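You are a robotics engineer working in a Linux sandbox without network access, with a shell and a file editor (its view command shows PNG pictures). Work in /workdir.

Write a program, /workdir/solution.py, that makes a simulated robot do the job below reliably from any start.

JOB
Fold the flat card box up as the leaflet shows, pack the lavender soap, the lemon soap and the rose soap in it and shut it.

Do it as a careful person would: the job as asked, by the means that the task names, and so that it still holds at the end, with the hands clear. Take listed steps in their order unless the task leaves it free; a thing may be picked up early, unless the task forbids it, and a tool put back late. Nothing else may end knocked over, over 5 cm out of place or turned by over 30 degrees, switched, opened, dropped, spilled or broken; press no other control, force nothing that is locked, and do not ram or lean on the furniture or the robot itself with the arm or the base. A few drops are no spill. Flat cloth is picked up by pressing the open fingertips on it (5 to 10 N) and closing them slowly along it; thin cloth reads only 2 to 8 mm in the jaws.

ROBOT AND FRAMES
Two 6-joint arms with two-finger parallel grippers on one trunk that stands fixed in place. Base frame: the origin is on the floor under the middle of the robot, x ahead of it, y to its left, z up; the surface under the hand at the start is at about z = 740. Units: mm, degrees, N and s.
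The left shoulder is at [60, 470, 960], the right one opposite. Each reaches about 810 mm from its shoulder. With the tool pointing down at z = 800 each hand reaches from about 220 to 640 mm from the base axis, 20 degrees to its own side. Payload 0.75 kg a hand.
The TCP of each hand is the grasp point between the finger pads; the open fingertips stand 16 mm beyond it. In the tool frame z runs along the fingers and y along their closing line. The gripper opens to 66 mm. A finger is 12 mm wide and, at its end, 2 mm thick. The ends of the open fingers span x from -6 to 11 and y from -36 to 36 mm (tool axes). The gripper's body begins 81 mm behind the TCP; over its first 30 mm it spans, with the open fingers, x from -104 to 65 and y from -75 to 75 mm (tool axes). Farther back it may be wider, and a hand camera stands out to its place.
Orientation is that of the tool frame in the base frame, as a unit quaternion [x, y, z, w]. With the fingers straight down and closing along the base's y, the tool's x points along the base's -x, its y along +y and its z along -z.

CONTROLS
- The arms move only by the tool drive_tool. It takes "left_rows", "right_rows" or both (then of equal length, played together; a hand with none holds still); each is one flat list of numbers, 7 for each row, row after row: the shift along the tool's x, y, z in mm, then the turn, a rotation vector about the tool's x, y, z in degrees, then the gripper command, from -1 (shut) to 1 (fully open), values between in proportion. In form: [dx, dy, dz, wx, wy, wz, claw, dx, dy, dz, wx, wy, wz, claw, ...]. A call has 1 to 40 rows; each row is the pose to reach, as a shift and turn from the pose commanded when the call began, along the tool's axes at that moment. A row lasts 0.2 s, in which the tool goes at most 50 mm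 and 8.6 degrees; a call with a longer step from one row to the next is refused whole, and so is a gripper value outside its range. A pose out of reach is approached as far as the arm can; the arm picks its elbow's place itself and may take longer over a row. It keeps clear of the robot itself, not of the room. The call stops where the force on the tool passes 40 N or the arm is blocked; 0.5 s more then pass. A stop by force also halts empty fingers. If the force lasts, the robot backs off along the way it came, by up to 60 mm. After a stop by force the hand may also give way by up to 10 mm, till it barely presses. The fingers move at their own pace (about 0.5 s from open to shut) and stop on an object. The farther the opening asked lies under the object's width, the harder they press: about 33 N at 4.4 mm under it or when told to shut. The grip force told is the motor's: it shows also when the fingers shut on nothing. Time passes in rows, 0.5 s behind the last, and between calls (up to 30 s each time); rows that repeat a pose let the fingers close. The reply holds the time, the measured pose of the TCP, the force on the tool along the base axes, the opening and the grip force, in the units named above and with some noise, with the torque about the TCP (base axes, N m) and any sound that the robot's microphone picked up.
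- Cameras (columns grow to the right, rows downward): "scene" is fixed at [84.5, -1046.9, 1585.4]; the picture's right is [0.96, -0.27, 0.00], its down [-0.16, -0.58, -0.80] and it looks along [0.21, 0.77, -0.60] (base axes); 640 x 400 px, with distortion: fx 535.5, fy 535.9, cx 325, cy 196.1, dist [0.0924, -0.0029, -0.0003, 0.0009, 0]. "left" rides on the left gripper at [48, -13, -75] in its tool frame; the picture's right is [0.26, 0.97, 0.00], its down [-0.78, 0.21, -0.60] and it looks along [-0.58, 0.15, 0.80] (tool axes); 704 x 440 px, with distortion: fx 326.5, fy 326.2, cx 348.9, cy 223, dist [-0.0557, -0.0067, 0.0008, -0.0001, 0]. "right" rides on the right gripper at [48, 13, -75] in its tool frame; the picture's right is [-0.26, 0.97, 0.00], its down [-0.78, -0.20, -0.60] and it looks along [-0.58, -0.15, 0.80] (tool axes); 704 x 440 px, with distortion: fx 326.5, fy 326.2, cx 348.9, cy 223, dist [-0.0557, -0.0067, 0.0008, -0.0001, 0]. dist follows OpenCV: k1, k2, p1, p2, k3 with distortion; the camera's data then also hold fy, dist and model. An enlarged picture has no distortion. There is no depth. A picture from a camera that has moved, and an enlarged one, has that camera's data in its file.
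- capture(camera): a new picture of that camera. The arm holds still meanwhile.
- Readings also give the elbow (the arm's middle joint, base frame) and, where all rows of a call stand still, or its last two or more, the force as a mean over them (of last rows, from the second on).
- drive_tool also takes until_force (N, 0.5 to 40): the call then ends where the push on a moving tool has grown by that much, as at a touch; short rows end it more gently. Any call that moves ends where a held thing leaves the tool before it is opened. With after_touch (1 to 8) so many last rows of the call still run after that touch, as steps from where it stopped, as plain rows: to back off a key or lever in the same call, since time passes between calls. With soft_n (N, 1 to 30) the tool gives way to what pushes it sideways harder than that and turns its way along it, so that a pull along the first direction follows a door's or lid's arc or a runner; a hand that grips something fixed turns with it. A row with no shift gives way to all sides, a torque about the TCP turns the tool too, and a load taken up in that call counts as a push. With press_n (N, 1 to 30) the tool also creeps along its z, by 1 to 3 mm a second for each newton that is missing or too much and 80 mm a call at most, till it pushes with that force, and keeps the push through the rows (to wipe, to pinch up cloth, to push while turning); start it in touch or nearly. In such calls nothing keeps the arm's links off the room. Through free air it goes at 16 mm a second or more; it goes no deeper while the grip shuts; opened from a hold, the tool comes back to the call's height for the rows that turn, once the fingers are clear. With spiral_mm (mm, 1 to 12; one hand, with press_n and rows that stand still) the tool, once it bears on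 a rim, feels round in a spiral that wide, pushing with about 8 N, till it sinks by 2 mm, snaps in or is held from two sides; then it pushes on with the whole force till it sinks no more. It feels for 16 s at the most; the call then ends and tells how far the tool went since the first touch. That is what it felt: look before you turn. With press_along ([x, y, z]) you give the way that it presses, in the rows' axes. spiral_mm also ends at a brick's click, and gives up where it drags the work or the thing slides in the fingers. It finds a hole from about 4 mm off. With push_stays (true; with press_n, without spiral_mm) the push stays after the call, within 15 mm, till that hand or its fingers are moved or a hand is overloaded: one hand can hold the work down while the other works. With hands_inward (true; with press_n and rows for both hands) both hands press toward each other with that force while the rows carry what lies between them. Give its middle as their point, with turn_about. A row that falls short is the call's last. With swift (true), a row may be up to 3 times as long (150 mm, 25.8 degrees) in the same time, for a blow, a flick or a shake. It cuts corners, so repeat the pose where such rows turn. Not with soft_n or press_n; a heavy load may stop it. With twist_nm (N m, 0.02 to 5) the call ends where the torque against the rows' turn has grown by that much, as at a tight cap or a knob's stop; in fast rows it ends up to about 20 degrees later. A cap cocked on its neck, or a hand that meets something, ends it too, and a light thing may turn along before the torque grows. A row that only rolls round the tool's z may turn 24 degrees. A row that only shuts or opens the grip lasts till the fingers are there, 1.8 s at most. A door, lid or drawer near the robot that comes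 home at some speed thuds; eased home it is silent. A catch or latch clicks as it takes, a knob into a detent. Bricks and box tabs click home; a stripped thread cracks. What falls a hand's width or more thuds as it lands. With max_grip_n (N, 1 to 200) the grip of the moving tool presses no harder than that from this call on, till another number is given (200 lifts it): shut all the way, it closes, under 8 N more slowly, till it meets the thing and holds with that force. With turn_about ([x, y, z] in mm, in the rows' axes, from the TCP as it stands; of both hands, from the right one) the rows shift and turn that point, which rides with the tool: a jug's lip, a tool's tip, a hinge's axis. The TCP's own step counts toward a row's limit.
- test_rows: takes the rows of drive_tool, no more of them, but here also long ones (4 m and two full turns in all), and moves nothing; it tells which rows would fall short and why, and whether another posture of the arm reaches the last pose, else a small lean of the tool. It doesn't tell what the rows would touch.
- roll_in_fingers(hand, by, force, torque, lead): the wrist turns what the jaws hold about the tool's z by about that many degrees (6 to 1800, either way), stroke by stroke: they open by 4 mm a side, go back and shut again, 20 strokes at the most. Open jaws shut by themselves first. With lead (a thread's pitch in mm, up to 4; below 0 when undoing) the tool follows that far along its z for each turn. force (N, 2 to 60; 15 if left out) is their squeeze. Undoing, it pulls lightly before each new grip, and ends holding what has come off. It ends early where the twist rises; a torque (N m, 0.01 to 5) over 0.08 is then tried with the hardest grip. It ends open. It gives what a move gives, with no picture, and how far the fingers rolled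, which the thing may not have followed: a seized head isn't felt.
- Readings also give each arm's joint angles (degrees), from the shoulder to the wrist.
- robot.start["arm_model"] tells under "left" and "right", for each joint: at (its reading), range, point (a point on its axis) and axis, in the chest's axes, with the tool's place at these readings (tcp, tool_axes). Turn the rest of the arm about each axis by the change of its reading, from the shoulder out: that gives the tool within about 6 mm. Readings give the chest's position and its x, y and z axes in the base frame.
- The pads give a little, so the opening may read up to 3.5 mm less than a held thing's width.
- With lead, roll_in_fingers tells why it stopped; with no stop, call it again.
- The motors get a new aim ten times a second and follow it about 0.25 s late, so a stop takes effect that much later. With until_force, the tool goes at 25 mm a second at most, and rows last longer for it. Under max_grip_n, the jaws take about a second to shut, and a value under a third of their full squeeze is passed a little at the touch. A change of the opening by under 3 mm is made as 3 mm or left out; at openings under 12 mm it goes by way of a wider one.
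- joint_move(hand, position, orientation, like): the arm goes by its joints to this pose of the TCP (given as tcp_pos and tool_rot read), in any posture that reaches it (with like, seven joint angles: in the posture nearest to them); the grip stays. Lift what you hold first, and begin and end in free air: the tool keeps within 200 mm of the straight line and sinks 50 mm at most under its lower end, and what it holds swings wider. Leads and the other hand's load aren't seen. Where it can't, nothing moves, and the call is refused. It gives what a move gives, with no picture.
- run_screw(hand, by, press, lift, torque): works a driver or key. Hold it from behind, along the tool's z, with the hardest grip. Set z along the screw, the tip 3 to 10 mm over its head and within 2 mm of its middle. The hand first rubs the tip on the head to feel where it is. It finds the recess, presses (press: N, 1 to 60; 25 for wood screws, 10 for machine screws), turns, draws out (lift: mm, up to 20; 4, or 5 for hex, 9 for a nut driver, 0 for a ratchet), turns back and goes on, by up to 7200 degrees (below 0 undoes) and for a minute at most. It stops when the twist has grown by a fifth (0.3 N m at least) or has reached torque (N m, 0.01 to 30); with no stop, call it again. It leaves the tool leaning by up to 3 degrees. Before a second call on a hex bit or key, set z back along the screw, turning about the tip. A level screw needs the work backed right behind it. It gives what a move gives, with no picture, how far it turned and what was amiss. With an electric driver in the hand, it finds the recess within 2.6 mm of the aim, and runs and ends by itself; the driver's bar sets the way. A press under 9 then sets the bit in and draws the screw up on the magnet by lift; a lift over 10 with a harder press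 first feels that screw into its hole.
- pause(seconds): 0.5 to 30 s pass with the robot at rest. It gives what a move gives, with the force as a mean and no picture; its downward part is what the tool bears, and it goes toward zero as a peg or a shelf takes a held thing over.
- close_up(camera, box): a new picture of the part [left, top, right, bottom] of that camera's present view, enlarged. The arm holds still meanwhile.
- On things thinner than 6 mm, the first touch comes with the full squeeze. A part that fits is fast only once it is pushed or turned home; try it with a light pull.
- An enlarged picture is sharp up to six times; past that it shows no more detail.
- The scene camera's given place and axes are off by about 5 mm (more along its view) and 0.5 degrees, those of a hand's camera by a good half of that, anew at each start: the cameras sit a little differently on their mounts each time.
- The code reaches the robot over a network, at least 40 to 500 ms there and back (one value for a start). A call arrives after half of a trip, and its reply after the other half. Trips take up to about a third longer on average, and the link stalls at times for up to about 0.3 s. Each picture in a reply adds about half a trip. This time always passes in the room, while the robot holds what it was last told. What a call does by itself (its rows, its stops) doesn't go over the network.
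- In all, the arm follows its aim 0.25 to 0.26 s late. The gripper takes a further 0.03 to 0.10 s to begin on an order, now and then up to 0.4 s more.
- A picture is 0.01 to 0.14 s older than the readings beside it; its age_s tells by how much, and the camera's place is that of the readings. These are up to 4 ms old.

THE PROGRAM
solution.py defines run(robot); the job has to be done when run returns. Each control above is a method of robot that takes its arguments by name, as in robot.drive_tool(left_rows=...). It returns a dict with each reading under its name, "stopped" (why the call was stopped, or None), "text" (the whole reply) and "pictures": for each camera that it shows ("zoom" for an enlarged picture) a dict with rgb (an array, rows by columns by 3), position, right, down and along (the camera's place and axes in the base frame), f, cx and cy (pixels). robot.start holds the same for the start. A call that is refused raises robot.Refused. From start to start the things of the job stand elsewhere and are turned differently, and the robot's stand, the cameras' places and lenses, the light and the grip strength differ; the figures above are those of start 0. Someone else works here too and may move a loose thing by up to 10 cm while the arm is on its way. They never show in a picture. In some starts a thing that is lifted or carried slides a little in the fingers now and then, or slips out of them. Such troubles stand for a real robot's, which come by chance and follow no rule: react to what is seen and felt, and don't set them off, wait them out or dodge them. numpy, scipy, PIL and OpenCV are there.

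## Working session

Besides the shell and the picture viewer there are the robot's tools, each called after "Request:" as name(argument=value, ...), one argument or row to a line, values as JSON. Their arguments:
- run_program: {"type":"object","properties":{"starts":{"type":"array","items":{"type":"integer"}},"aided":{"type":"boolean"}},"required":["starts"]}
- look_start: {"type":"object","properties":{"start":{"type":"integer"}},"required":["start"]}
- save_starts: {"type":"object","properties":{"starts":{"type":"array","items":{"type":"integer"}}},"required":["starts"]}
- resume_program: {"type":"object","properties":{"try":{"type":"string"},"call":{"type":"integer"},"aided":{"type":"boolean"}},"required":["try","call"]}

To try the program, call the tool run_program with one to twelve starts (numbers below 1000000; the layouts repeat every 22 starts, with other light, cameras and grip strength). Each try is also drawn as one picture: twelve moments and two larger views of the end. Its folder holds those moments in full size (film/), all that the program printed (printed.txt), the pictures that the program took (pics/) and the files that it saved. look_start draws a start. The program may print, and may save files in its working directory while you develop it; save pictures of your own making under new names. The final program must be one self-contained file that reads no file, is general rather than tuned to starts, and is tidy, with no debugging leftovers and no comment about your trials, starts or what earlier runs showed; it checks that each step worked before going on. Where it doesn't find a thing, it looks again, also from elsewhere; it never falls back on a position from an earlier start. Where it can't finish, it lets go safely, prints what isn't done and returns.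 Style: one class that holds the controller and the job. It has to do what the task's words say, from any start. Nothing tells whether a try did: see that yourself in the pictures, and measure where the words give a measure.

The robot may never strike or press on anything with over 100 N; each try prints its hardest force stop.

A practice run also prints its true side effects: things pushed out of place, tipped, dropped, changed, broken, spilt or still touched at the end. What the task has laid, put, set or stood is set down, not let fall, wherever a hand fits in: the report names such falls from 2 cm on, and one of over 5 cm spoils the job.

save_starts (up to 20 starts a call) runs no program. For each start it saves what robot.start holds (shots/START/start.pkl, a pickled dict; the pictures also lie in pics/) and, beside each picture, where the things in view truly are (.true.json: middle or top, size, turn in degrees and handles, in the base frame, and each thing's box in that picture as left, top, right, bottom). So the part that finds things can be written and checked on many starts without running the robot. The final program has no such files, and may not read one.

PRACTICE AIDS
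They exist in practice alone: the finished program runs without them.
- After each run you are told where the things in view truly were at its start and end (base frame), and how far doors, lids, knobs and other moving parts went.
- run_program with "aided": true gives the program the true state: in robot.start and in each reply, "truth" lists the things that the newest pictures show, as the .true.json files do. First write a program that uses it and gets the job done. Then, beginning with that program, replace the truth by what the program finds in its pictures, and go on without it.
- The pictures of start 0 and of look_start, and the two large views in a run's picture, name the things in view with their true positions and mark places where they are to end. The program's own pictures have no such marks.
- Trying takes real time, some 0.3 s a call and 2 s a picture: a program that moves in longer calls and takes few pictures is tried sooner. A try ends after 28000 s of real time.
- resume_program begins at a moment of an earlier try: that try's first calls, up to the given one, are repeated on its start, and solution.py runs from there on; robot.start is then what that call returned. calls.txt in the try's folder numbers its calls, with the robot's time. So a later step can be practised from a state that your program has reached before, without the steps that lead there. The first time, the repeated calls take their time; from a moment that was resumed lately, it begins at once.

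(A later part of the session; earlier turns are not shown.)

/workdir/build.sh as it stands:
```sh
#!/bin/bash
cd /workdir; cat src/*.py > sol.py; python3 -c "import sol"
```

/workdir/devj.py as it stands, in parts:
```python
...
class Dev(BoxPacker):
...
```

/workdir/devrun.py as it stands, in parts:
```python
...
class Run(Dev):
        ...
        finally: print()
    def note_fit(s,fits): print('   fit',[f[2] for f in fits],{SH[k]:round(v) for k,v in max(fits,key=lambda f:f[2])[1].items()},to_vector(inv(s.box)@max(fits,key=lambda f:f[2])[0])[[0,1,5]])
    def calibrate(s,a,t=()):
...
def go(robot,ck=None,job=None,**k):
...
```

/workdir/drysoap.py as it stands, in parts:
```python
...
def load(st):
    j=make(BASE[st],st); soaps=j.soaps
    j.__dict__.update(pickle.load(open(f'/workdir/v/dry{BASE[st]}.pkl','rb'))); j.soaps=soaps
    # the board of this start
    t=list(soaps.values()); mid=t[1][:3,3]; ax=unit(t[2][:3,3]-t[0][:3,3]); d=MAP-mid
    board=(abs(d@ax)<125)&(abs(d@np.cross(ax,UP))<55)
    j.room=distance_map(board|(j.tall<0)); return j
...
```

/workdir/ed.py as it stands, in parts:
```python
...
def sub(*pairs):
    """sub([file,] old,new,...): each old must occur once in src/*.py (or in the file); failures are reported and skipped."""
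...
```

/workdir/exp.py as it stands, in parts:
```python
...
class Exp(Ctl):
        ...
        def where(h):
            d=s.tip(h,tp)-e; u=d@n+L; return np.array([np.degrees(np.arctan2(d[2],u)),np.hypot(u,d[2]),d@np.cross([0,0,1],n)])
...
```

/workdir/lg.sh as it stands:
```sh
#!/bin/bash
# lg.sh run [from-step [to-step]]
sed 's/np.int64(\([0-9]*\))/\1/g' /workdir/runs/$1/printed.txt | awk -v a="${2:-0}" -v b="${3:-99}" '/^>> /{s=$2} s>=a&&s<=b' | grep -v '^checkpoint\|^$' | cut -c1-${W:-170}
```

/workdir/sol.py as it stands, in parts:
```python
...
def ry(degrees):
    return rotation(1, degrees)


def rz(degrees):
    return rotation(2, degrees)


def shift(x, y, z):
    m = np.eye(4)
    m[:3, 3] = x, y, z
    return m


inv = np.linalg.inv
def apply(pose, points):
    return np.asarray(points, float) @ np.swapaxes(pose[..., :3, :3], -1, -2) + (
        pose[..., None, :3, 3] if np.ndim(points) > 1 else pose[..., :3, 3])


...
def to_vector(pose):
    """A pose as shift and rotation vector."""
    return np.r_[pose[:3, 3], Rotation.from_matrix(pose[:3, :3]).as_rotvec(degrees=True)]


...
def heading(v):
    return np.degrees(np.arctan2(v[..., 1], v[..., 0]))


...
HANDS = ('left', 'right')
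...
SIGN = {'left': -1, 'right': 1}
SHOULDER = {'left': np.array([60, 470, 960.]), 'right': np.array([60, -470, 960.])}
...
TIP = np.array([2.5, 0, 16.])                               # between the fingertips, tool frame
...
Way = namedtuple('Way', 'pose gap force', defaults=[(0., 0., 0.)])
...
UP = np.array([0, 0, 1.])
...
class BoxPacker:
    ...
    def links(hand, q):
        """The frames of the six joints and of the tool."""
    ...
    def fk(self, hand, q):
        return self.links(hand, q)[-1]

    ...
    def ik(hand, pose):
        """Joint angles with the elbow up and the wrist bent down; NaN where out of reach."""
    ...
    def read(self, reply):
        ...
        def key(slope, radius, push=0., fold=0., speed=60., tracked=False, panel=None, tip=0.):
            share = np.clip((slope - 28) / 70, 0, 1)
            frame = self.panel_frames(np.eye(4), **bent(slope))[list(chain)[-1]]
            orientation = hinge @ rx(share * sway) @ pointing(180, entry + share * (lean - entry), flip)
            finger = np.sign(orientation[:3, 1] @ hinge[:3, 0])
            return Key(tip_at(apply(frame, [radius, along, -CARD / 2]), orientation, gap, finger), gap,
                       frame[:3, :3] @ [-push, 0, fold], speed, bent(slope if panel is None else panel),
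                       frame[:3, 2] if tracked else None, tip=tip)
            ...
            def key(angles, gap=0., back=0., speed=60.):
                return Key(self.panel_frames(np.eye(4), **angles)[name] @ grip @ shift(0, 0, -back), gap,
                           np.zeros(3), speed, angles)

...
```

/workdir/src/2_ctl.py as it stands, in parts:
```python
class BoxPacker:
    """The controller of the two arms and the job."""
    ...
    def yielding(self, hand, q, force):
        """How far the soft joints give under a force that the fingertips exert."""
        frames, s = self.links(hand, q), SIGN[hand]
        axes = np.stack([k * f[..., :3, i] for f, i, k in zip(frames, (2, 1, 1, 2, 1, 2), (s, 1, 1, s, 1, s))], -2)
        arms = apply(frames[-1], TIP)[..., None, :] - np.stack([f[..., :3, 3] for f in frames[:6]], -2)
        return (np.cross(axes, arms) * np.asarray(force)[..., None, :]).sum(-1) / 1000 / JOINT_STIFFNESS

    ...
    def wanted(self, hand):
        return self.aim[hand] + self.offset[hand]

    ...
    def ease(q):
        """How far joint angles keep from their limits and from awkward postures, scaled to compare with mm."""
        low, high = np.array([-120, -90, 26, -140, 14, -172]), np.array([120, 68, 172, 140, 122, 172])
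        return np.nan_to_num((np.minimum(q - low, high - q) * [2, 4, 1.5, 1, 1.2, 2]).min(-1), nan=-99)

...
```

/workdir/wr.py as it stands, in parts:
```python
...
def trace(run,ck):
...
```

```bash
cd /workdir && for s in 132 133 134 135 140 143 145 146; do echo "== $s"; ./lg.sh 070_start$s 1 2 | grep -v "fit\|^>>\| M " ; done; ./lg.sh 068_start* 2 2 2>/dev/null; ls runs | tail -22
```

```text
== 132
  ['s+'] m 10 right hold [-38. -64.   3.] tilt 30 k [119. -80.   2.] q [ 40.  51.  68.   4.  66. -52.] call 46
 14:-1/-1/22 34:-2/-2/22 54:-2/-2/16 76:1/-1/15 102:-0/-1/14 129:3/-1/11 156:11/4/17 156:8/8/18
 T [329.0, -51.0, 741.0] 0.0 tilt 0 s+ 86 be+ -16
carry right [385. -60.] -12.32374985167023
  ['s-'] m 9 left hold [38. 64.  3.] tilt 40 k [-108.   80.    3.] q [ 63.  41.  88.  -6.  47. 145.] call 79
 14:-1/-1/14 34:-3/-1/12 54:4/-0/11 76:-2/-1/12 102:1/-0/9 129:1/0/13 156:8/5/27 156:4/8/23
 T [387.0, -60.0, 741.0] -13.0 tilt 0 s+ 86 s- 91 fe+ -16 fe- -33 be+ -16 be- -35
== 133
  ['s+'] m 10 right hold [-58.  -0.   3.] tilt 29 k [119.   0.   2.] q [ 33.  38.  95.   8.  49. -17.] call 46
 14:-2/-2/18 34:-1/-2/16 54:-1/-2/14 76:4/-1/13 102:2/-0/9 129:-3/-1/7 156:9/4/20 156:4/6/21
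 T [339.0, -128.0, 741.0] -45.0 tilt 0 s+ 93 fe+ -39 be+ -39
carry right [385. -80.] -21.11559222180712
  ['s-'] m 10 left hold [38. 64.  3.] tilt 30 k [-119.   80.    2.] q [ 63.  42.  86.  -5.  48. -46.] call 79
 14:3/1/17 34:0/2/17 54:-9/-1/9 76:-3/-2/7 102:-1/-2/14 129:1/-1/13 156:9/5/26 156:4/7/20
 T [389.0, -85.0, 741.0] -22.0 tilt 0 s+ 93 s- 92 fe+ -39 fe- -35 be+ -39 be- -36
== 134
  ['s+'] m 10 right hold [-58.   0.   3.] tilt 24 k [119.   0.   2.] q [ 32.  38.  95.   8.  49. -18.] call 45
 14:-2/-1/16 34:-1/-2/17 54:1/-1/14 76:5/0/11 102:-2/-0/10 129:-3/-1/8 156:8/4/20 156:4/6/20
 T [338.0, -127.0, 741.0] -45.0 tilt 0 s+ 91 fe+ -33 be+ -33
carry right [370. -80.] -32.988132680301916
  ['s-'] m 9 left hold [38. 64.  3.] tilt 26 k [-108.   80.    3.] q [ 60.  41.  87.  -4.  47. -61.] call 78
 14:6/3/18 34:3/4/10 54:-13/-0/9 76:-4/-1/7 102:-0/-1/3 129:-1/-2/13 156:7/4/31 156:1/4/16
 T [368.0, -76.0, 741.0] -33.0 tilt 0 s+ 91 s- 92 fe+ -33 fe- -34 be+ -33 be- -36
== 135
  ['s+'] m 10 right hold [-58. -64.   3.] tilt 37 k [108. -80.   3.] q [ 44.  57.  55.   4.  72. -48.] call 47
 14:-0/-0/26 34:-2/-1/24 54:-3/-2/17 76:-2/-2/18 102:1/-2/16 129:3/-1/11 156:11/3/16 156:8/7/18
 T [330.0, -3.0, 741.0] 0.0 tilt 0 s+ 86 fe+ -13 be+ -13
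carry left [385.  20.] 11.71194724873323
  ['s-'] m 8 right hold [ 58. -64.   3.] tilt 34 k [-108.  -80.    3.] q [ 61.  36.  98.  -7.  42. -36.] call 80
 14:0/0/17 34:-3/-1/14 54:-1/-1/9 76:-1/-2/9 102:1/-1/7 129:0/-1/12 156:7/5/29 156:2/6/23
 T [377.0, 21.0, 741.0] 12.0 tilt 0 s+ 86 s- 92 fe+ -13 be+ -13 be- -36
== 140
  ['s+'] m 10 right hold [-58.  -0.   3.] tilt 29 k [119.   0.   2.] q [ 32.  38.  94.   8.  49. -18.] call 46
 14:-1/-1/20 34:-1/-1/16 54:1/-1/13 76:2/-0/11 102:0/-0/8 129:-3/-1/7 156:9/4/21 156:5/7/18
 T [339.0, -128.0, 741.0] -45.0 tilt 0 s+ 92 fe+ -37 be+ -37
carry right [ 385. -100.] -21.07486747909242
  ['s-'] m 10 left hold [38. 64.  3.] tilt 14 k [-119.   80.    2.] q [ 63.  44.  82.  -5.  50. 134.] call 79
 14:6/3/15 34:-18/-2/9 54:-2/-2/12 76:3/-1/10 102:-0/-1/4 129:-1/-2/12 156:7/3/32 156:2/4/28
 T [382.0, -97.0, 741.0] -22.0 tilt 0 s+ 92 s- 92 fe+ -37 fe- -39 be+ -37 be- -39
== 143
  ['s+'] m 10 right hold [-58.  64.   3.] tilt 12 k [119.  80.   2.] q [ 31.  34. 102.   8.  46. -19.] call 45
 14:-1/-1/19 34:-1/-2/12 54:-2/-2/7 76:3/-1/10 102:1/-1/8 129:0/-1/8 156:8/5/21 156:5/8/20
 T [268.0, -198.0, 741.0] -45.0 tilt 0 s+ 92 fe+ -36 be+ -36
carry right [ 355. -160.] -33.25028178835242
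  ['s-'] m 10 left hold [38. 64.  3.] tilt 18 k [-119.   80.    2.] q [ 66.  51.  67.  -4.  57. -54.] call 78
 14:7/3/17 34:-20/-2/8 54:0/-2/13 76:3/-1/11 102:-1/-2/7 129:-1/-2/15 156:7/2/31 156:3/4/23
 T [358.0, -153.0, 741.0] -32.0 tilt 0 s+ 92 s- 90 fe+ -35 fe- -30 be+ -36 be- -30
== 145
  ['s+'] m 10 right hold [-58.  -0.   3.] tilt 29 k [119.   0.   2.] q [ 33.  37.  97.   8.  48. -17.] call 46
 14:-0/-0/19 34:-20/-2/11 54:-20/-2/11 76:-10/-2/8 102:-9/-2/8 129:-7/-2/4 156:-5/-2/3 156:-5/-2/4
Trouble: the side+ has come to only 3 degrees
 T! [330.0, -126.0, 741.0] -46.0 tilt 0 
 M! [ 332.  -132.   741.6  -46.4] s+ 3 t 169.4 call 71
  ['s+'] m 10 right hold [-58.  -0.   3.] tilt 37 k [119.   0.   2.] q [ 33.  36.  98.   8.  47. -17.] call 76
 14:-3/-2/21 34:-2/-2/18 54:-1/-2/13 76:6/-0/12 102:0/-0/10 129:-1/-1/8 156:8/5/18 156:5/8/20
 T [329.0, -127.0, 741.0] -46.0 tilt 0 s+ 89 fe+ -27 be+ -27
carry right [ 370. -100.] -22.39404810357938
  ['s-'] m 10 left hold [38. 64.  3.] tilt 34 k [-108.   80.    3.] q [ 63.  44.  82.  -5.  49. 134.] call 109
 14:3/1/16 34:-5/-0/16 54:-1/-1/12 76:0/-0/6 102:-1/-1/13 129:0/-1/14 156:7/4/22 156:4/6/23
 T [367.0, -91.0, 741.0] -23.0 tilt 0 s+ 89 s- 91 fe+ -27 fe- -32 be+ -27 be- -32
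== 146
  ['s+'] m 10 right hold [-58. -64.   3.] tilt 23 k [119. -80.   2.] q [ 39.  52.  66.   4.  67. -52.] call 45
 14:-1/-1/26 34:-3/-2/22 54:-3/-2/17 76:-3/-2/16 102:-0/-2/15 129:3/-1/13 156:10/3/15 156:8/6/15
 T [330.0, -51.0, 741.0] 0.0 tilt 0 s+ 86 be+ -12
carry left [385. -20.] -12.540155573892774
  ['s-'] m 10 left hold [19. 64.  3.] tilt 34 k [-108.   80.    3.] q [ 61.  36.  97.  -7.  42. -37.] call 78
 14:3/1/18 34:-3/0/18 54:-6/-2/9 76:1/-1/10 102:1/-1/6 129:-1/-2/14 156:7/4/33 156:-1/3/18
 T [384.0, -21.0, 741.0] -13.0 tilt 0 s+ 86 s- 93 fe+ -12 fe- -39 be+ -12 be- -39
>> 2 raise a side real 352 cpu 12
carry left [385. -60.] -12.206204908430466
   fit [268, 268, 268] {} [ 0.9 -1.8 -0.5]
  ['s-'] m 9 left hold [38. 64.  3.] tilt 40 k [-108.   80.    3.] q [ 63.  42.  87.  -6.  48. -35.] call 79
   fit [188, 188, 188] {} [0.7 0.6 0. ]
 14:4/2/13 34:-1/1/14 54:-10/-1/8 76:-3/-2/9 102:0/-2/6 129:0/-2/15 156:9/4/30 156:4/6/23
   fit [178, 178, 178, 178] {'s-': 93} [-0.1  2.2 -0. ]
 T [388.0, -61.0, 741.0] -13.0 tilt 0 s+ 92 s- 92 fe+ -30 fe- -35 be+ -34 be- -37
 M [386.6 -59.4 741.2 -12.7] s+ 93 s- 93 fe+ -36 fe- -36 be+ -36 be- -36 t 299.7 call 104
>> 2 raise a side real 274 cpu 12
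carry right [ 355. -220.] -33.02082944805914
   fit [192, 187, 192] {} [-3.5  0.8  0.2]
  ['s-'] m 10 left hold [19. 64.  3.] tilt 36 k [-119.   80.    2.] q [ 68.  63.  43.  -4.  69. 126.] call 78
   fit [139, 137, 135] {} [-1.1  4.1 -0.2]
 14:6/2/16 34:-5/1/11 54:-5/-1/18 76:-3/-1/17 102:-1/-2/16 129:-1/-2/21 156:6/1/36 156:3/3/24
   fit [70, 70, 70, 70] {'s-': 93} [-0.3  2.5  0.1]
 T [351.0, -212.0, 741.0] -33.0 tilt 0 s+ 93 s- 91 fe+ -40 fe- -32 be+ -40 be- -31
 M [ 354.9 -211.1  742.   -32.9] s+ 95 s- 93 fe+ -36 fe- -36 be+ -36 be- -36 t 234.0 call 103
>> 2 raise a side real 288 cpu 12
carry right [ 355. -180.] -33.878522436695235
   fit [141, 142, 141] {} [-1.4  3.2 -0.6]
  ['s-'] m 10 left hold [19. 64.  3.] tilt 28 k [-119.   80.    2.] q [ 66.  54.  62.  -4.  59. 123.] call 78
   fit [173, 173, 173] {} [0.2 0.1 0.1]
 14:9/3/17 34:-3/2/18 54:-10/-0/15 76:-5/-2/14 102:-0/-2/9 129:0/-2/17 156:7/2/32 156:3/3/22
   fit [116, 115, 116, 115] {'s-': 87} [ 3.8  1.2 -0.7]
 T [353.0, -173.0, 741.0] -33.0 tilt 0 s+ 93 s- 91 fe+ -39 fe- -31 be+ -40 be- -31
 M [ 359.7 -177.8  741.8  -35. ] s+ 95 s- 87 fe+ -36 fe- -36 be+ -36 be- -36 t 260.9 call 103
>> 2 raise a side real 304 cpu 13
carry right [ 355. -100.] -33.17311253015558
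   fit [152, 156, 156] {} [ 1.  -0.4 -0.3]
  ['s-'] m 9 left hold [19. 64.  3.] tilt 21 k [-119.   80.    2.] q [ 63.  42.  86.  -4.  47. -58.] call 79
   fit [170, 169, 169] {} [0.1 1.3 0.2]
 14:2/1/15 34:-4/-0/11 54:-2/-1/8 76:-2/-2/8 102:1/-1/3 129:0/-1/14 156:6/3/32 156:2/5/24
   fit [179, 177, 179, 179] {'s-': 92} [-0.7  1.3 -0. ]
 T [353.0, -95.0, 741.0] -33.0 tilt 0 s+ 92 s- 92 fe+ -38 fe- -36 be+ -38 be- -36
 M [356.5 -98.5 740.4 -33.3] s+ 95 s- 92 fe+ -36 fe- -36 be+ -36 be- -36 t 246.4 call 104
>> 2 raise a side real 310 cpu 12
carry left [385. -20.] -12.269671374249471
   fit [172, 169, 169] {} [0.6 0.2 0.1]
  ['s-'] m 10 left hold [38. 64.  3.] tilt 28 k [-108.   80.    3.] q [ 61.  36.  98.  -7.  42. -36.] call 78
   fit [180, 180, 180] {} [0.7 0.1 0.1]
 14:1/1/15 34:-5/-1/13 54:-0/-1/10 76:-2/-2/9 102:2/-1/9 129:1/-1/14 156:8/5/32 156:2/6/17
   fit [180, 188, 179, 180] {'s-': 92} [ 0.5 -0.4 -0.4]
 T [384.0, -20.0, 741.0] -12.0 tilt 0 s+ 87 s- 92 fe+ -17 fe- -35 be+ -17 be- -37
 M [386.7 -20.4 741.  -12.4] s+ 88 s- 92 fe+ -36 fe- -36 be+ -36 be- -36 t 273.1 call 105
067_start1
068_start110
068_start111
068_start116
068_start122
068_start123
068_start124
069_start111
070_start132
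070_start133
070_start134
070_start135
070_start138
070_start139
070_start140
070_start142
070_start143
070_start145
070_start146
070_start149
071_start138
072_start138
```

```bash
cd /workdir && cat > /tmp/e.py <<'EOF'
from ed import sub
sub("""    def follow(self, hand, keys, limit=8.):
""","""    def spare_shoulder(self, hand, way, before):
        \"\"\"Tilts the tool a little where the shoulder would have to rise under load, so that the elbow lifts instead.\"\"\"
        tip, q = apply(way.pose, TIP), self.ik(hand, way.pose)
        if not self.yielding(hand, q, way.force)[1] < -.45:
            return way
        pivot, tilts = shift(*tip) @ rz(heading(tip - SHOULDER[hand])), np.linspace(-4, 4, 161)
        poses = pivot @ ry(tilts) @ inv(pivot) @ way.pose
        q = self.ik(hand, poses)
        rise = np.maximum(self.ik(hand, before)[1] + .15 - q[:, 1], 0)
        return way._replace(pose=poses[np.where(self.ease(q) > 0, 20 * rise + abs(tilts), 999 + abs(tilts)).argmin()])

    def follow(self, hand, keys, limit=8.):
""",
"""            pending.append(Way(self.box @ key.pose, key.gap, turn @ key.force + extra * track))
""","""            pending.append(self.spare_shoulder(hand, Way(self.box @ key.pose, key.gap, turn @ key.force + extra * track),
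                                               pending[-1].pose if pending else self.fk(hand, self.wanted(hand))))
""")
EOF
python3 /tmp/e.py && ./build.sh && cat > solution.py <<'EOF'
import sys; sys.path.insert(0,'/workdir')
from devrun import *
from wr import wrench
_sp=BoxPacker.spare_shoulder
def sp(s,h,w,b):
    r=_sp(s,h,w,b); a=np.linalg.norm(to_vector(inv(w.pose)@r.pose)[3:])
    if a>0: print('[%.1f]'%a,end='')
    return r
Dev.spare_shoulder=sp
def run(robot): go(robot,'070_start138/2',until=3,tries=1)
EOF
cat ed.py | head -30
```

```text
import glob
def sub(*pairs):
    """sub([file,] old,new,...): each old must occur once in src/*.py (or in the file); failures are reported and skipped."""
    files=sorted(glob.glob('/workdir/src/*.py'))
    if len(pairs)%2: files=[pairs[0]] if not pairs[0].startswith('src/') else files; pairs=pairs[1:]
    for a,b in zip(pairs[::2],pairs[1::2]):
        hit=[(f,open(f).read()) for f in files]; n=sum(s.count(a) for f,s in hit)
        if n!=1: print('FAILED',n,repr(a[:90])); continue
        for f,s in hit:
            if a in s: open(f,'w').write(s.replace(a,b))
```

Request:
resume_program(
  try="070_start138",
  call=70,
  aided=true,
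)

```text
start 138: the program ran to its end; ended at 231 s after 27 calls; force stops 1, the hardest at 40 N; side effects: none; picture: runs/073_start138/film.png
truly, at the start (base frame, mm): flat card box middle [268.0, -198.0, 741.0], turned 135.0 degrees; lavender soap middle [416.0, 95.0, 761.0], turned -129.0 degrees; flat card box inside top [267.0, -199.0, 743.0], turned 135.0 degrees; lemon soap middle [475.0, 41.0, 761.0], turned -134.0 degrees; rose soap middle [534.0, -13.0, 761.0], turned -128.0 degrees; flat card box left side middle [350.0, -280.0, 741.0], turned to 0.0 degrees (shut 90.0, open 0.0); flat card box left front ear middle [437.0, -193.0, 741.0], turned to -0.0 degrees (shut 90.0, open 0.0); flat card box right front ear middle [273.0, -30.0, 741.0], turned to -0.0 degrees (shut 90.0, open 0.0); soap board middle [475.0, 41.0, 745.0], turned -132.0 degrees; flat card box left back ear middle [265.0, -365.0, 741.0], turned to 0.0 degrees (shut 90.0, open 0.0); flat card box inner wall middle [392.0, -74.0, 741.0], turned to 0.0 degrees (shut 90.0, open 0.0); flat card box wall top middle [373.0, -93.0, 741.0], turned to -0.0 degrees (shut 90.0, open 0.0); flat card box front wall middle [354.0, -113.0, 741.0], turned to -0.0 degrees (shut 90.0, open 0.0); flat card box back wall middle [183.0, -284.0, 741.0], turned to -0.0 degrees (shut 90.0, open 0.0); flat card box right side middle [187.0, -116.0, 741.0], turned to 0.0 degrees (shut 90.0, open 0.0); card box leaflet middle [631.0, -501.0, 873.0], turned -139.0 degrees
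truly, at the end (base frame, mm): flat card box middle [356.0, -217.0, 741.0], turned 147.0 degrees; lavender soap middle [416.0, 95.0, 761.0], turned -129.0 degrees; flat card box inside top [356.0, -218.0, 743.0], turned 147.0 degrees; lemon soap middle [475.0, 41.0, 761.0], turned -134.0 degrees; rose soap middle [534.0, -13.0, 761.0], turned -128.0 degrees; flat card box left back ear middle [384.0, -371.0, 766.0], turned to -36.3 degrees (shut 90.0, open 0.0); flat card box left lid wing middle [316.0, -476.0, 742.0], turned to 0.0 degrees (shut 90.0, open 0.0); flat card box lid middle [229.0, -416.0, 741.0], turned to -0.0 degrees (shut 90.0, open 0.0); flat card box back wall middle [291.0, -318.0, 741.0], turned to 0.0 degrees (shut 90.0, open 0.0); flat card box left side middle [433.0, -266.0, 766.0], turned to 91.7 degrees (shut 90.0, open 0.0); flat card box lid flap middle [168.0, -509.0, 741.0], turned to 0.0 degrees (shut 90.0, open 0.0); card box leaflet middle [631.0, -501.0, 873.0], turned -139.0 degrees; flat card box right lid wing middle [138.0, -361.0, 742.0], turned to 0.0 degrees (shut 90.0, open 0.0); flat card box right back ear middle [194.0, -255.0, 743.0], turned to 0.1 degrees (shut 90.0, open 0.0); flat card box left front ear middle [511.0, -177.0, 766.0], turned to -36.2 degrees (shut 90.0, open 0.0); flat card box right side middle [259.0, -154.0, 743.0], turned to 2.7 degrees (shut 90.0, open 0.0)
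truly, parts that move: flat card box left side turns from 90 (shut) to 0 (open) degrees: 0 at the start, 0 to 91.9 on the way, 91.7 at the end; flat card box left front ear turns from 90 (shut) to 0 (open) degrees: -0 at the start, -36.3 to -0 on the way, -36.2 at the end; flat card box right front ear turns from 90 (shut) to 0 (open) degrees: -0 at the start, -0 to 0.3 on the way, 0.3 at the end; flat card box left back ear turns from 90 (shut) to 0 (open) degrees: 0 at the start, -36.3 to 0 on the way, -36.3 at the end; flat card box inner wall turns from 90 (shut) to 0 (open) degrees: 0 at the start, 0 to 0 on the way, -0 at the end; flat card box wall top turns from 90 (shut) to 0 (open) degrees: -0 at the start, -0 to -0 on the way, -0 at the end; flat card box front wall turns from 90 (shut) to 0 (open) degrees: -0 at the start, -0 to 0.3 on the way, 0.3 at the end; flat card box back wall turns from 90 (shut) to 0 (open) degrees: -0 at the start, -0 to 0.1 on the way, 0 at the end
>> 2 raise a side real 0 cpu 1
carry right [ 355. -220.] -33.361846525590906
   fit [np.int64(237), np.int64(236), np.int64(236)] {} [-3.  -0.6 -0.1]
  ['s-'] m 9 left hold [19. 64.  3.] tilt 21 k [-119.   80.    2.] q [ 68.  65.  40.  -4.  71. -54.] call 78
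   fit [np.int64(197), np.int64(197), np.int64(197)] {} [1.7 2.  0.1]
[0.0][0.0][0.0][0.0][0.0][0.0][0.5][0.8][0.9][0.0][0.0][0.0][0.0][0.0][0.0][0.0][0.0]  ! 217.4 stopped in row 9 (left hand): the force on the tool passed its limit at 40 N (the readings are from after the stop); the commanded pose is now the measured one {}

Trouble: stopped in row 9 (left hand): the force on the tool passed its limit at 40 N (the readings are from after the stop); the commanded pose is now the measured one
FAILED raise a side
 T! [355.0, -216.0, 741.0] -33.0 tilt 0 s+ 92 s- 3 fe+ -36 be+ -36
 M! [ 354.6 -218.1  744.6  -33.3] s+ 92 fe+ -36 be+ -36 t 217.4 call 91
end t 230.9 real 147
```

```bash
cd /workdir && cat > fr.py <<'EOF'
import pickle,sys,numpy as np
np.set_printoptions(precision=1,suppress=True,linewidth=200)
from sol import *
log=pickle.load(open(f'/workdir/runs/{sys.argv[1]}/log.pkl','rb')); a,b,h=int(sys.argv[2]),int(sys.argv[3]),sys.argv[4]
for i,(n,k,r) in enumerate(log):
    if a<=i<=b and 'left_tcp_pos' in r:
        P=shift(*r[h+'_tcp_pos']); P[:3,:3]=Rotation.from_quat(r[h+'_tool_rot']).as_matrix()
        R=rz(heading(P[:3,3]-SHOULDER[h]))[:3,:3]; q=BoxPacker.ik(h,P); F=np.array(r[h+'_contact_force']); M=np.array(r[h+'_ft_torque'])
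        j=BoxPacker.__new__(BoxPacker); fr=j.links(h,q); s=SIGN[h]
        ax=[kk*f[:3,ii] for f,ii,kk in zip(fr,(2,1,1,2,1,2),(s,1,1,s,1,s))]
        tq=np.array([a_@(np.cross((P[:3,3]-f[:3,3])/1000,F)+M) for a_,f in zip(ax,fr)])
        print(i,n[:5],len(k.get(h+'_rows',[]))//7,'t',r['time_s'],'tcp',P[:3,3],'F(rad,tan,z)',F@R,'tq',tq,'q',q[1:3],(r['stopped'] or '')[:18])
EOF
python3 fr.py 072_start138 14 40 left; echo; python3 fr.py 073_start138 16 24 left; echo;  python3 fr.py 070_start149 87 97 left;  python3 fr.py 070_start149 115 121 left
```

```text
14 drive 15 t 202.8 tcp [265.1 -67.1 776.8] F(rad,tan,z) [-15.4   0.5   1.9] tq [-0.2  1.7  4.2  0.1  3.  -0.1] q [54.1 58.1] 
15 drive 4 t 204.3 tcp [286.3 -81.3 766. ] F(rad,tan,z) [-18.   -0.2   2.2] tq [0.  2.1 4.4 0.2 3.5 0.1] q [60.9 46.6] 
16 drive 2 t 205.4 tcp [288.4 -82.4 759.7] F(rad,tan,z) [-21.7  -0.1   6.7] tq [ 0.1  0.4  4.2  0.2  4.2 -0.1] q [62.9 43.7] 
17 drive 9 t 208.4 tcp [297.9 -87.2 759.8] F(rad,tan,z) [-15.9  -8.5   5.9] tq [ 5.2  0.3  3.2  1.7  3.7 -0.1] q [64.7 40. ] 
19 drive 2 t 209.8 tcp [298.1 -87.2 762.4] F(rad,tan,z) [-0.1 -8.2 -5.5] tq [ 5.1  3.8  2.1  1.8  0.5 -0.2] q [64.7 39.6] 
21 drive 2 t 211.2 tcp [298.3 -87.2 762.8] F(rad,tan,z) [ 4.9 -9.6 -9.2] tq [ 5.9  4.6  1.5  1.9 -0.9 -0.1] q [64.7 39.6] 
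23 drive 2 t 212.5 tcp [298.5 -87.3 767.5] F(rad,tan,z) [-8.5 -8.7 -9.9] tq [5.2 7.6 5.3 1.9 1.8 0. ] q [64.3 39.4] 
25 drive 2 t 213.9 tcp [300.4 -88.4 776.8] F(rad,tan,z) [-36.4  -7.4   1. ] tq [ 4.6  6.   9.1  2.   7.1 -0.1] q [64.2 37.9] 
27 drive 4 t 215.6 tcp [298.1 -87.  763.6] F(rad,tan,z) [-14.6  -8.4   5.6] tq [ 5.2 -0.   2.7  1.6  3.2 -0.2] q [64.7 39.4] 
28 drive 6 t 218.0 tcp [289.4 -81.4 767.1] F(rad,tan,z) [10.2 -0.2 -3.4] tq [ 0.2 -0.  -2.  -0.1 -2.1 -0.1] q [60.9 46.3] 
29 drive 1 t 218.9 tcp [288.9 -80.6 764.6] F(rad,tan,z) [21.4 -0.1 -5.1] tq [ 0.1 -1.1 -4.6 -0.2 -4.1 -0. ] q [60.8 47.1] 

16 drive 2 t 206.2 tcp [286.  -85.8 759.6] F(rad,tan,z) [-21.7  -0.2   5.9] tq [ 0.1  0.8  4.3  0.1  4.2 -0. ] q [63.4 42.7] 
17 drive 9 t 209.3 tcp [295.2 -90.8 759.8] F(rad,tan,z) [-10.1  -8.9   5.6] tq [ 5.3 -0.7  1.6  1.7  2.5  0. ] q [65.7 38.2] 
18 drive 12 t 212.4 tcp [294.7 -90.2 760.1] F(rad,tan,z) [ 4.2 -8.1  2. ] tq [ 4.9 -1.6 -1.4  1.8 -0.5  0.1] q [64.8 39.9] 
19 drive 8 t 214.7 tcp [290.1 -84.2 759.8] F(rad,tan,z) [-21.2  -0.3   6. ] tq [0.1 0.7 4.2 0.3 4.2 0.1] q [63.2 43.1] 
20 drive 9 t 217.4 tcp [297.9 -88.2 761.9] F(rad,tan,z) [-11.4   1.5   0.7] tq [-0.9  1.8  2.8 -0.2  2.2 -0. ] q [65.9 37.3] stopped in row 9 (
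22 drive 5 t 219.4 tcp [292.6 -87.3 804.5] F(rad,tan,z) [20.2  0.  -3.5] tq [-0.  -1.1 -4.  -0.1 -4.   0. ] q [60.9 39. ] 
23 drive 0 t 221.0 tcp [292.3 -87.1 804.8] F(rad,tan,z) [19.2 -0.4 -4.1] tq [ 0.3 -0.5 -3.5  0.  -3.8  0. ] q [60.9 38.9] 
24 joint 0 t 221.9 tcp [293.1 -87.1 810.7] F(rad,tan,z) [-19.8   0.9   0.5] tq [-0.5  2.6  4.6  0.   3.9 -0.1] q [60.8 37.9] 

87 drive 9 t 201.5 tcp [303.  -57.7 755.6] F(rad,tan,z) [-15.   -7.6   4.4] tq [ 4.4  1.2  3.9  1.5  3.5 -0. ] q [59.3 51.7] 
88 drive 12 t 204.5 tcp [303.  -57.2 759.8] F(rad,tan,z) [-5.4 -8.2  3.4] tq [ 4.8 -0.4  1.1  1.5  1.5 -0.1] q [58.4 52.6] 
89 drive 8 t 206.6 tcp [300.6 -50.8 755.1] F(rad,tan,z) [-20.    0.    6.9] tq [-0.   0.1  4.2  0.2  3.9  0. ] q [57.8 54.8] 
90 drive 9 t 209.0 tcp [304.9 -55.8 755.3] F(rad,tan,z) [-35.2  -7.6   6.4] tq [4.3 3.7 9.1 1.9 7.1 0. ] q [59.5 51.4] 
91 drive 4 t 210.4 tcp [304.8 -55.8 757.1] F(rad,tan,z) [-9.  -8.9 -8.9] tq [5.2 6.9 5.2 1.9 1.7 0. ] q [59.5 51. ] 
92 drive 4 t 212.3 tcp [305.5 -56.6 762.4] F(rad,tan,z) [  3.  -11.1 -11.4] tq [ 6.5  6.3  2.7  2.5 -0.3 -0.1] q [59.1 50.8] 
93 drive 4 t 213.7 tcp [304.1 -56.4 756.8] F(rad,tan,z) [ 33.8 -14.1 -14.1] tq [ 8.1  2.2 -5.6  2.7 -5.7 -0. ] q [57.2 56.1] 
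94 drive 2 t 214.8 tcp [312.  -63.2 759.2] F(rad,tan,z) [ 33.  -14.  -17.1] tq [ 8.2  4.3 -4.6  2.3 -5.4 -0. ] q [55.3 60.6] 
95 drive 3 t 215.9 tcp [320.  -64.5 760.5] F(rad,tan,z) [-11.6   1.8   1.5] tq [-1.1  1.4  3.3  0.1  2.2 -0. ] q [54.6 62.5] stopped in row 3 (
97 drive 5 t 217.6 tcp [305.  -60.5 803.2] F(rad,tan,z) [15.7 -0.5 -4.1] tq [ 0.5 -0.2 -3.7 -0.4 -3.  -0.1] q [48.2 66.3] 
115 drive 9 t 260.8 tcp [323.2 -59.7 755.1] F(rad,tan,z) [-21.1   0.1   6.2] tq [-0.1  0.6  4.2  0.1  4.1  0.1] q [62.9 44.6] 
116 drive 9 t 263.4 tcp [329.3 -66.2 755.4] F(rad,tan,z) [ 3.8 -8.6  7.7] tq [ 5.1 -4.3 -2.3  1.8  0.2  0. ] q [65.2 39.8] 
117 drive 4 t 264.8 tcp [328.9 -66.2 755.6] F(rad,tan,z) [-3.6 -8.7 -6.5] tq [5.1 4.7 3.  1.8 0.8 0.1] q [65.3 39.6] 
118 drive 4 t 266.1 tcp [330.4 -67.2 763.4] F(rad,tan,z) [ 5.5 -9.6 -9.2] tq [ 5.8  5.2  2.1  2.3 -0.3 -0. ] q [65.3 38. ] 
119 drive 4 t 267.2 tcp [330.9 -65.5 757.9] F(rad,tan,z) [-18.5   0.7   1.8] tq [-0.5  2.6  4.5  0.   3.6  0.1] q [64.5 40.8] stopped in row 3 (
121 drive 5 t 269.1 tcp [327.5 -61.9 798.2] F(rad,tan,z) [13.1  0.5 -4.4] tq [-0.3  0.4 -2.2 -0.1 -2.6  0. ] q [59.7 42.5] 
```

```bash
cd /workdir && cat tq.py; cat > fr2.py <<'EOF'
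from wr import *
K=JOINT_STIFFNESS
def jac(j,h,q):
    fr=j.links(h,q); s=SIGN[h]; P=fr[-1]
    ax=np.array([kk*f[:3,ii] for f,ii,kk in zip(fr,(2,1,1,2,1,2),(s,1,1,s,1,s))])
    return np.hstack([np.array([np.cross(a,(P[:3,3]-f[:3,3])/1000) for a,f in zip(ax,fr)]),ax])
if __name__=='__main__':
  run,ck,a,b,h=sys.argv[1],sys.argv[2],int(sys.argv[3]),int(sys.argv[4]),sys.argv[5]
  for i,j,r,cmd,k in trace(run,ck):
    if a<=i<=b:
        q=j.joints[h]; dq=j.ik(h,cmd[h])-q-j.sag(q); J=jac(j,h,q); W=np.r_[r[h+'_contact_force'],r[h+'_ft_torque']]
        print(i,'q',q[1:3],'Kdq',-K*dq,'JtW',J@W,'M',W[3:])
EOF
python3 fr2.py 070_start149 2 80 96 left
```

```text
from wr import *
def torques(j,h,r):
    q=j.joints[h]; fr=j.links(h,q); s=SIGN[h]
    ax=np.array([k*f[:3,i] for f,i,k in zip(fr,(2,1,1,2,1,2),(s,1,1,s,1,s))]); arm=fr[-1][:3,3]-np.array([f[:3,3] for f in fr[:6]])
    return -(np.cross(ax,arm)@np.array(r[h+'_contact_force'])/1000+ax@np.array(r[h+'_ft_torque']))
if __name__=='__main__':
    import glob,os
    rows=[]
    for d in sorted(glob.glob('runs/070_*')):
        run=os.path.basename(d)
        for i,j,r,cmd,k in trace(run,'1'):
            if r['stopped']: break
            for h in HANDS:
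                dq=j.ik(h,cmd[h])-j.joints[h]
                if h+'_rows' in k: rows.append(np.r_[int(run[-3:]),i,SIGN[h],j.joints[h],dq,torques(j,h,r)])
    R=np.array(rows); np.save('v/tq.npy',R)
    import matplotlib; matplotlib.use('Agg'); import matplotlib.pyplot as plt
80 q [-15.9 107.8] Kdq [-0.2 -0.2  0.9 -0.  -0.3  0. ] JtW [ 0.1  0.1 -0.3  0.2 -0.4  0.1] M [ 0.  -0.1  0.1]
81 q [-15.9 107.8] Kdq [-0.2 -0.2  0.9 -0.  -0.3 -0. ] JtW [-0.1  0.  -0.4  0.  -0.3  0.1] M [ 0.  -0.   0.1]
82 q [34.1 81.6] Kdq [-0.2 -2.9  2.5 -0.1  0.2 -0.4] JtW [ 1.7  0.   2.8 -0.8  2.1 -0.2] M [ 0.  -0.1 -0.2]
84 q [50.  67.1] Kdq [-0.4 -3.5  2.   0.1 -0.1  0.1] JtW [-0.6  0.8  3.5  0.1  2.5  0.1] M [-0.2  0.   0.1]
85 q [55.9 57.6] Kdq [ 0.5 -4.5  3.5 -0.1 -0.4  0.1] JtW [-0.1  1.5  4.1  0.1  3.   0.1] M [-0.1 -0.1  0.1]
86 q [57.9 54.6] Kdq [ 0.7 -4.5  1.  -0.   0.7  0.1] JtW [0.4 0.2 4.5 0.3 4.1 0. ] M [0. 0. 0.]
87 q [59.3 51.7] Kdq [ 4.8 -0.8  4.7  1.6  2.3  0. ] JtW [ 4.4  1.2  3.9  1.5  3.5 -0. ] M [0.7 0.2 0.1]
88 q [58.4 52.6] Kdq [ 4.1 -3.2  3.6  1.8  1.3 -0.2] JtW [ 4.8 -0.4  1.1  1.5  1.5 -0.1] M [ 0.5  0.2 -0.1]
89 q [57.8 54.8] Kdq [ 0.2 -5.1  1.8 -0.1  0.4  0.2] JtW [-0.   0.1  4.2  0.2  3.9  0. ] M [-0.1  0.1  0. ]
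90 q [59.5 51.4] Kdq [ 4.6  0.1  3.3  1.6  3.  -0.1] JtW [4.3 3.7 9.1 1.9 7.1 0. ] M [0.1 0.3 0. ]
91 q [59.5 51. ] Kdq [ 4.9 10.2  5.8  1.5  1.9  0.1] JtW [5.2 6.9 5.2 1.9 1.7 0. ] M [-0.1 -0.   0. ]
92 q [59.1 50.8] Kdq [ 5.3 14.4  5.7  2.8  2.9 -0.2] JtW [ 6.5  6.3  2.7  2.5 -0.3 -0.1] M [ 0.1  0.5 -0.1]
93 q [57.2 56.1] Kdq [ 5.7 20.8  2.6  3.2  4.3 -0.2] JtW [ 8.1  2.2 -5.6  2.7 -5.7 -0. ] M [0.8 0.9 0.1]
94 q [55.3 60.6] Kdq [ 5.2 21.4  4.9  3.   3.5 -0.3] JtW [ 8.2  4.3 -4.6  2.3 -5.4 -0. ] M [0.8 0.8 0.1]
95 q [54.6 62.5] Kdq [-0.  -1.7 -0.6 -0.  -0.   0. ] JtW [-1.1  1.4  3.3  0.1  2.2 -0. ] M [-0.  0. -0.]
```

```bash
cd /workdir && cat > fmax.py <<'EOF'
import pickle,sys,re,glob,os,numpy as np
np.set_printoptions(precision=0,suppress=True,linewidth=200)
from sol import *
rows=[]
for d in sorted(glob.glob('runs/'+sys.argv[1]+'_*')):
    log=pickle.load(open(d+'/log.pkl','rb')); cks=[int(m) for m in re.findall(r'checkpoint \d+ call (\d+)',open(d+'/printed.txt').read())]
    best={}
    for i,(n,k,r) in enumerate(log):
        if 'left_tcp_pos' not in r: continue
        for h in HANDS:
            F=np.array(r[h+'_contact_force']); P=np.array(r[h+'_tcp_pos']); R=rz(heading(P-SHOULDER[h]))[:3,:3]; st=int(np.searchsorted(cks,i))
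            q3=r[h+'_joint angles'][3]; rows.append((q3,*(F@R),P[2]))
            if np.linalg.norm(F)>max(float(sys.argv[2]),best.get((st,h),(0,))[0]): best[st,h]=np.linalg.norm(F),F@R,q3
    print(d[-3:],'; '.join('%d%s %.0f %s q%.0f'%(st,h[0],*v) for (st,h),v in best.items()))
R=np.array(rows); air=R[R[:,4]>850]
for a in range(20,160,15):
    m=(air[:,0]>=a)&(air[:,0]<a+15)
    if m.any(): print(a,m.sum(),np.percentile(air[m,1],[2,98]),np.percentile(air[m,3],[2,98]))
EOF
python3 fmax.py 070 32
```

```text
132 8r 33 [-13.  -1.  30.] q76
133 
134 
135 1l 34 [-11.  -8.  31.] q89
138 2l 33 [-32.  -9.   4.] q38
139 1l 33 [-17.  -5.  27.] q44
140 2l 32 [-25.  -2.  20.] q83; 7r 32 [-9. -5. 30.] q99
142 2l 36 [-32.  -1.  17.] q62
143 1l 32 [-18.  -4.  27.] q46
145 1l 34 [-20.  -5.  27.] q74
146 2l 33 [-24.  -1.  22.] q97
149 1l 32 [-18.  -3.  27.] q60; 2l 40 [ 33. -14. -17.] q60
20 6 [-21.  21.] [-5.  2.]
35 74 [-21.  21.] [-5.  3.]
50 114 [-17.  18.] [-5.  3.]
65 130 [-13.  15.] [-5.  3.]
80 169 [-12.  12.] [-5.  3.]
95 1659 [-8.  8.] [-5.  3.]
110 166 [-9.  8.] [-6.  4.]
125 167 [-7.  8.] [-6.  4.]
140 70 [-1.  7.] [-6.  4.]
155 23 [-5.  5.] [-1.  6.]
```

```bash
cd /workdir && cat > /tmp/e.py <<'EOF'
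from ed import sub
sub('''    def spare_shoulder(self, hand, way, before):
        """Tilts the tool a little where the shoulder would have to rise under load, so that the elbow lifts instead."""
        tip, q = apply(way.pose, TIP), self.ik(hand, way.pose)
        if not self.yielding(hand, q, way.force)[1] < -.45:
            return way
        pivot, tilts = shift(*tip) @ rz(heading(tip - SHOULDER[hand])), np.linspace(-4, 4, 161)
        poses = pivot @ ry(tilts) @ inv(pivot) @ way.pose
        q = self.ik(hand, poses)
        rise = np.maximum(self.ik(hand, before)[1] + .15 - q[:, 1], 0)
        return way._replace(pose=poses[np.where(self.ease(q) > 0, 20 * rise + abs(tilts), 999 + abs(tilts)).argmin()])
''','''    def spare_arm(self, hand, way, before):
        """Fits a waypoint to an outstretched arm.

        Its friction reads as a force, so it may push less; and its shoulder cannot rise under load,
        so the tool tilts a little and the elbow lifts instead."""
        tip, q = apply(way.pose, TIP), self.ik(hand, way.pose)
        pivot, shares = shift(*tip) @ rz(heading(tip - SHOULDER[hand])), np.linspace(.5, 1, 21)
        readings = np.outer(shares, way.force) + min(21, 1000 / q[2]) * pivot[:3, 0] - 5 * UP
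        way = way._replace(force=way.force * shares[np.linalg.norm(readings, axis=1) < 31].max(initial=.5))
        if not self.yielding(hand, q, way.force)[1] < -.4:
            return way
        tilts = np.linspace(-4, 4, 161)
        poses = pivot @ ry(tilts) @ inv(pivot) @ way.pose
        q = self.ik(hand, poses)
        rise = np.maximum(self.ik(hand, before)[1] - q[:, 1], 0)
        return way._replace(pose=poses[(abs(tilts) + np.where(self.ease(q) > 0, 20 * rise, 999)).argmin()])
''',
"self.spare_shoulder(hand, Way(self.box @ key.pose, key.gap, turn @ key.force + extra * track),\n                                               pending",
"self.spare_arm(hand, Way(self.box @ key.pose, key.gap, turn @ key.force + extra * track),\n                                          pending",
"key(26 * k, edge, push, fold * more, pace) for k, more in","key(26 * k, edge, push, fold * more, pace, k == 1) for k, more in")
EOF
python3 /tmp/e.py && ./build.sh && cat > solution.py <<'EOF'
import sys; sys.path.insert(0,'/workdir')
from devrun import *
_sp=BoxPacker.spare_arm
def sp(s,h,w,b):
    r=_sp(s,h,w,b); a=np.linalg.norm(to_vector(inv(w.pose)@r.pose)[3:]); f=np.linalg.norm(r.force)/(np.linalg.norm(w.force)+1e-9)
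    if a>0.01 or 0<f<.99: print('[%.1f %.2f]'%(a,f),end='')
    return r
Dev.spare_arm=sp
def run(robot): go(robot,'070_start%d/2'%(138 if abs(robot.start['time_s']-T138)<.3 else 149),until=3,tries=2)
import re
T138=float(re.search(r'checkpoint 2 call \d+ t ([\d.]+)',open('/workdir/runs/070_start138/printed.txt').read())[1])
EOF
grep "checkpoint 2 " runs/070_start138/printed.txt runs/070_start149/printed.txt
```

```text
runs/070_start138/printed.txt:checkpoint 2 call 70 t 152.4
runs/070_start149/printed.txt:checkpoint 2 call 70 t 152.0
```

Request:
resume_program(
  try="070_start138",
  call=70,
  aided=true,
)

```text
start 138: the program ran to its end; ended at 198 s after 19 calls; force stops 0; side effects: none; picture: runs/074_start138/film.png
truly, at the start (base frame, mm): flat card box middle [268.0, -198.0, 741.0], turned 135.0 degrees; lavender soap middle [416.0, 95.0, 761.0], turned -129.0 degrees; flat card box inside top [267.0, -199.0, 743.0], turned 135.0 degrees; lemon soap middle [475.0, 41.0, 761.0], turned -134.0 degrees; rose soap middle [534.0, -13.0, 761.0], turned -128.0 degrees; flat card box left side middle [350.0, -280.0, 741.0], turned to 0.0 degrees (shut 90.0, open 0.0); flat card box left front ear middle [437.0, -193.0, 741.0], turned to -0.0 degrees (shut 90.0, open 0.0); flat card box right front ear middle [273.0, -30.0, 741.0], turned to -0.0 degrees (shut 90.0, open 0.0); soap board middle [475.0, 41.0, 745.0], turned -132.0 degrees; flat card box left back ear middle [265.0, -365.0, 741.0], turned to 0.0 degrees (shut 90.0, open 0.0); flat card box inner wall middle [392.0, -74.0, 741.0], turned to 0.0 degrees (shut 90.0, open 0.0); flat card box wall top middle [373.0, -93.0, 741.0], turned to -0.0 degrees (shut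 90.0, open 0.0); flat card box front wall middle [354.0, -113.0, 741.0], turned to -0.0 degrees (shut 90.0, open 0.0); flat card box back wall middle [183.0, -284.0, 741.0], turned to -0.0 degrees (shut 90.0, open 0.0); flat card box right side middle [187.0, -116.0, 741.0], turned to 0.0 degrees (shut 90.0, open 0.0); card box leaflet middle [631.0, -501.0, 873.0], turned -139.0 degrees
truly, at the end (base frame, mm): flat card box middle [289.0, -194.0, 741.0], turned 134.0 degrees; lavender soap middle [416.0, 95.0, 761.0], turned -129.0 degrees; flat card box inside top [288.0, -196.0, 743.0], turned 134.0 degrees; lemon soap middle [475.0, 41.0, 761.0], turned -134.0 degrees; rose soap middle [534.0, -13.0, 761.0], turned -128.0 degrees; flat card box left back ear middle [280.0, -351.0, 766.0], turned to -36.3 degrees (shut 90.0, open 0.0); flat card box left side middle [352.0, -260.0, 766.0], turned to 91.6 degrees (shut 90.0, open 0.0); flat card box left lid wing middle [189.0, -437.0, 741.0], turned to -0.0 degrees (shut 90.0, open 0.0); card box leaflet middle [631.0, -501.0, 873.0], turned -139.0 degrees; flat card box back wall middle [202.0, -278.0, 741.0], turned to 0.0 degrees (shut 90.0, open 0.0); flat card box left front ear middle [448.0, -192.0, 766.0], turned to -36.3 degrees (shut 90.0, open 0.0); flat card box lid middle [118.0, -358.0, 741.0], turned to -0.0 degrees (shut 90.0, open 0.0)
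truly, parts that move: flat card box left side turns from 90 (shut) to 0 (open) degrees: 0 at the start, 0 to 91.9 on the way, 91.6 at the end; flat card box left front ear turns from 90 (shut) to 0 (open) degrees: -0 at the start, -36.3 to -0 on the way, -36.3 at the end; flat card box right front ear turns from 90 (shut) to 0 (open) degrees: -0 at the start, -0 to -0 on the way, 0 at the end; flat card box left back ear turns from 90 (shut) to 0 (open) degrees: 0 at the start, -36.3 to 0 on the way, -36.3 at the end; flat card box inner wall turns from 90 (shut) to 0 (open) degrees: 0 at the start, 0 to 0 on the way, -0 at the end; flat card box wall top turns from 90 (shut) to 0 (open) degrees: -0 at the start, -0 to -0 on the way, -0 at the end; flat card box front wall turns from 90 (shut) to 0 (open) degrees: -0 at the start, -0 to -0 on the way, 0 at the end; flat card box back wall turns from 90 (shut) to 0 (open) degrees: -0 at the start, -0 to 0.1 on the way, 0 at the end
>> 2 raise a side real 0 cpu 1
  ! 162.8 None {'left hand out of reach, approached as far as the arm can': 'row 3 (row 3: joint 2 at its end (1 is at the shoulder); short by 31.0 mm and 3.0 degrees)'}
Trouble: row 3 (row 3: joint 2 at its end (1 is at the shoulder); short by 31.0 mm and 3.0 degrees)
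 T! [289.0, -194.0, 741.0] -46.0 tilt 0 s+ 92 fe+ -36 be+ -36
 M! [ 267.2 -205.2  739.3  -45.5] s+ 92 fe+ -36 be+ -36 t 162.8 call 73
   fit [np.int64(8), np.int64(11), np.int64(43)] {} [ 52.3 -52.5 -11. ]
   fit [np.int64(34), np.int64(40), np.int64(31)] {} [10.8 15.8 -1.8]
   fit [np.int64(38), np.int64(39), np.int64(22)] {} [ 3.4 -4.9  0.1]
Trouble: the box is not to be seen
FAILED raise a side
 T! [289.0, -194.0, 741.0] -46.0 tilt 0 s+ 92 fe+ -36 be+ -36
 M! [ 285.  -195.   739.3  -45.5] s+ 92 fe+ -36 be+ -36 t 197.4 call 89
end t 197.4 real 89
```

```bash
cd /workdir && cat > head.txt <<'EOF'
import sys; sys.path.insert(0,'/workdir')
from devrun import *
_sp=BoxPacker.spare_arm
def sp(s,h,w,b):
    r=_sp(s,h,w,b); a=np.linalg.norm(to_vector(inv(w.pose)@r.pose)[3:]); f=np.linalg.norm(r.force)/(np.linalg.norm(w.force)+1e-9)
    if a>0.01 or 0<f<.99: print('[%.1f %.2f]'%(a,f),end='')
    return r
Dev.spare_arm=sp
EOF
cat > ex.sh <<'EOF'
#!/bin/bash
# ex.sh CK "args": solution.py resumes from a checkpoint
cd /workdir; (cat head.txt; echo "def run(robot): go(robot,'$1',$2)") > solution.py; grep "checkpoint ${1#*/} " runs/${1%/*}/printed.txt
EOF
chmod +x ex.sh; sed -i "s/print('   fit',\[f\[2\] for f in fits\]/print('   fit',[int(f[2]) for f in fits]/" devrun.py; ./ex.sh 070_start138/2 "until=3,tries=2"
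```

```text
checkpoint 2 call 70 t 152.4
```

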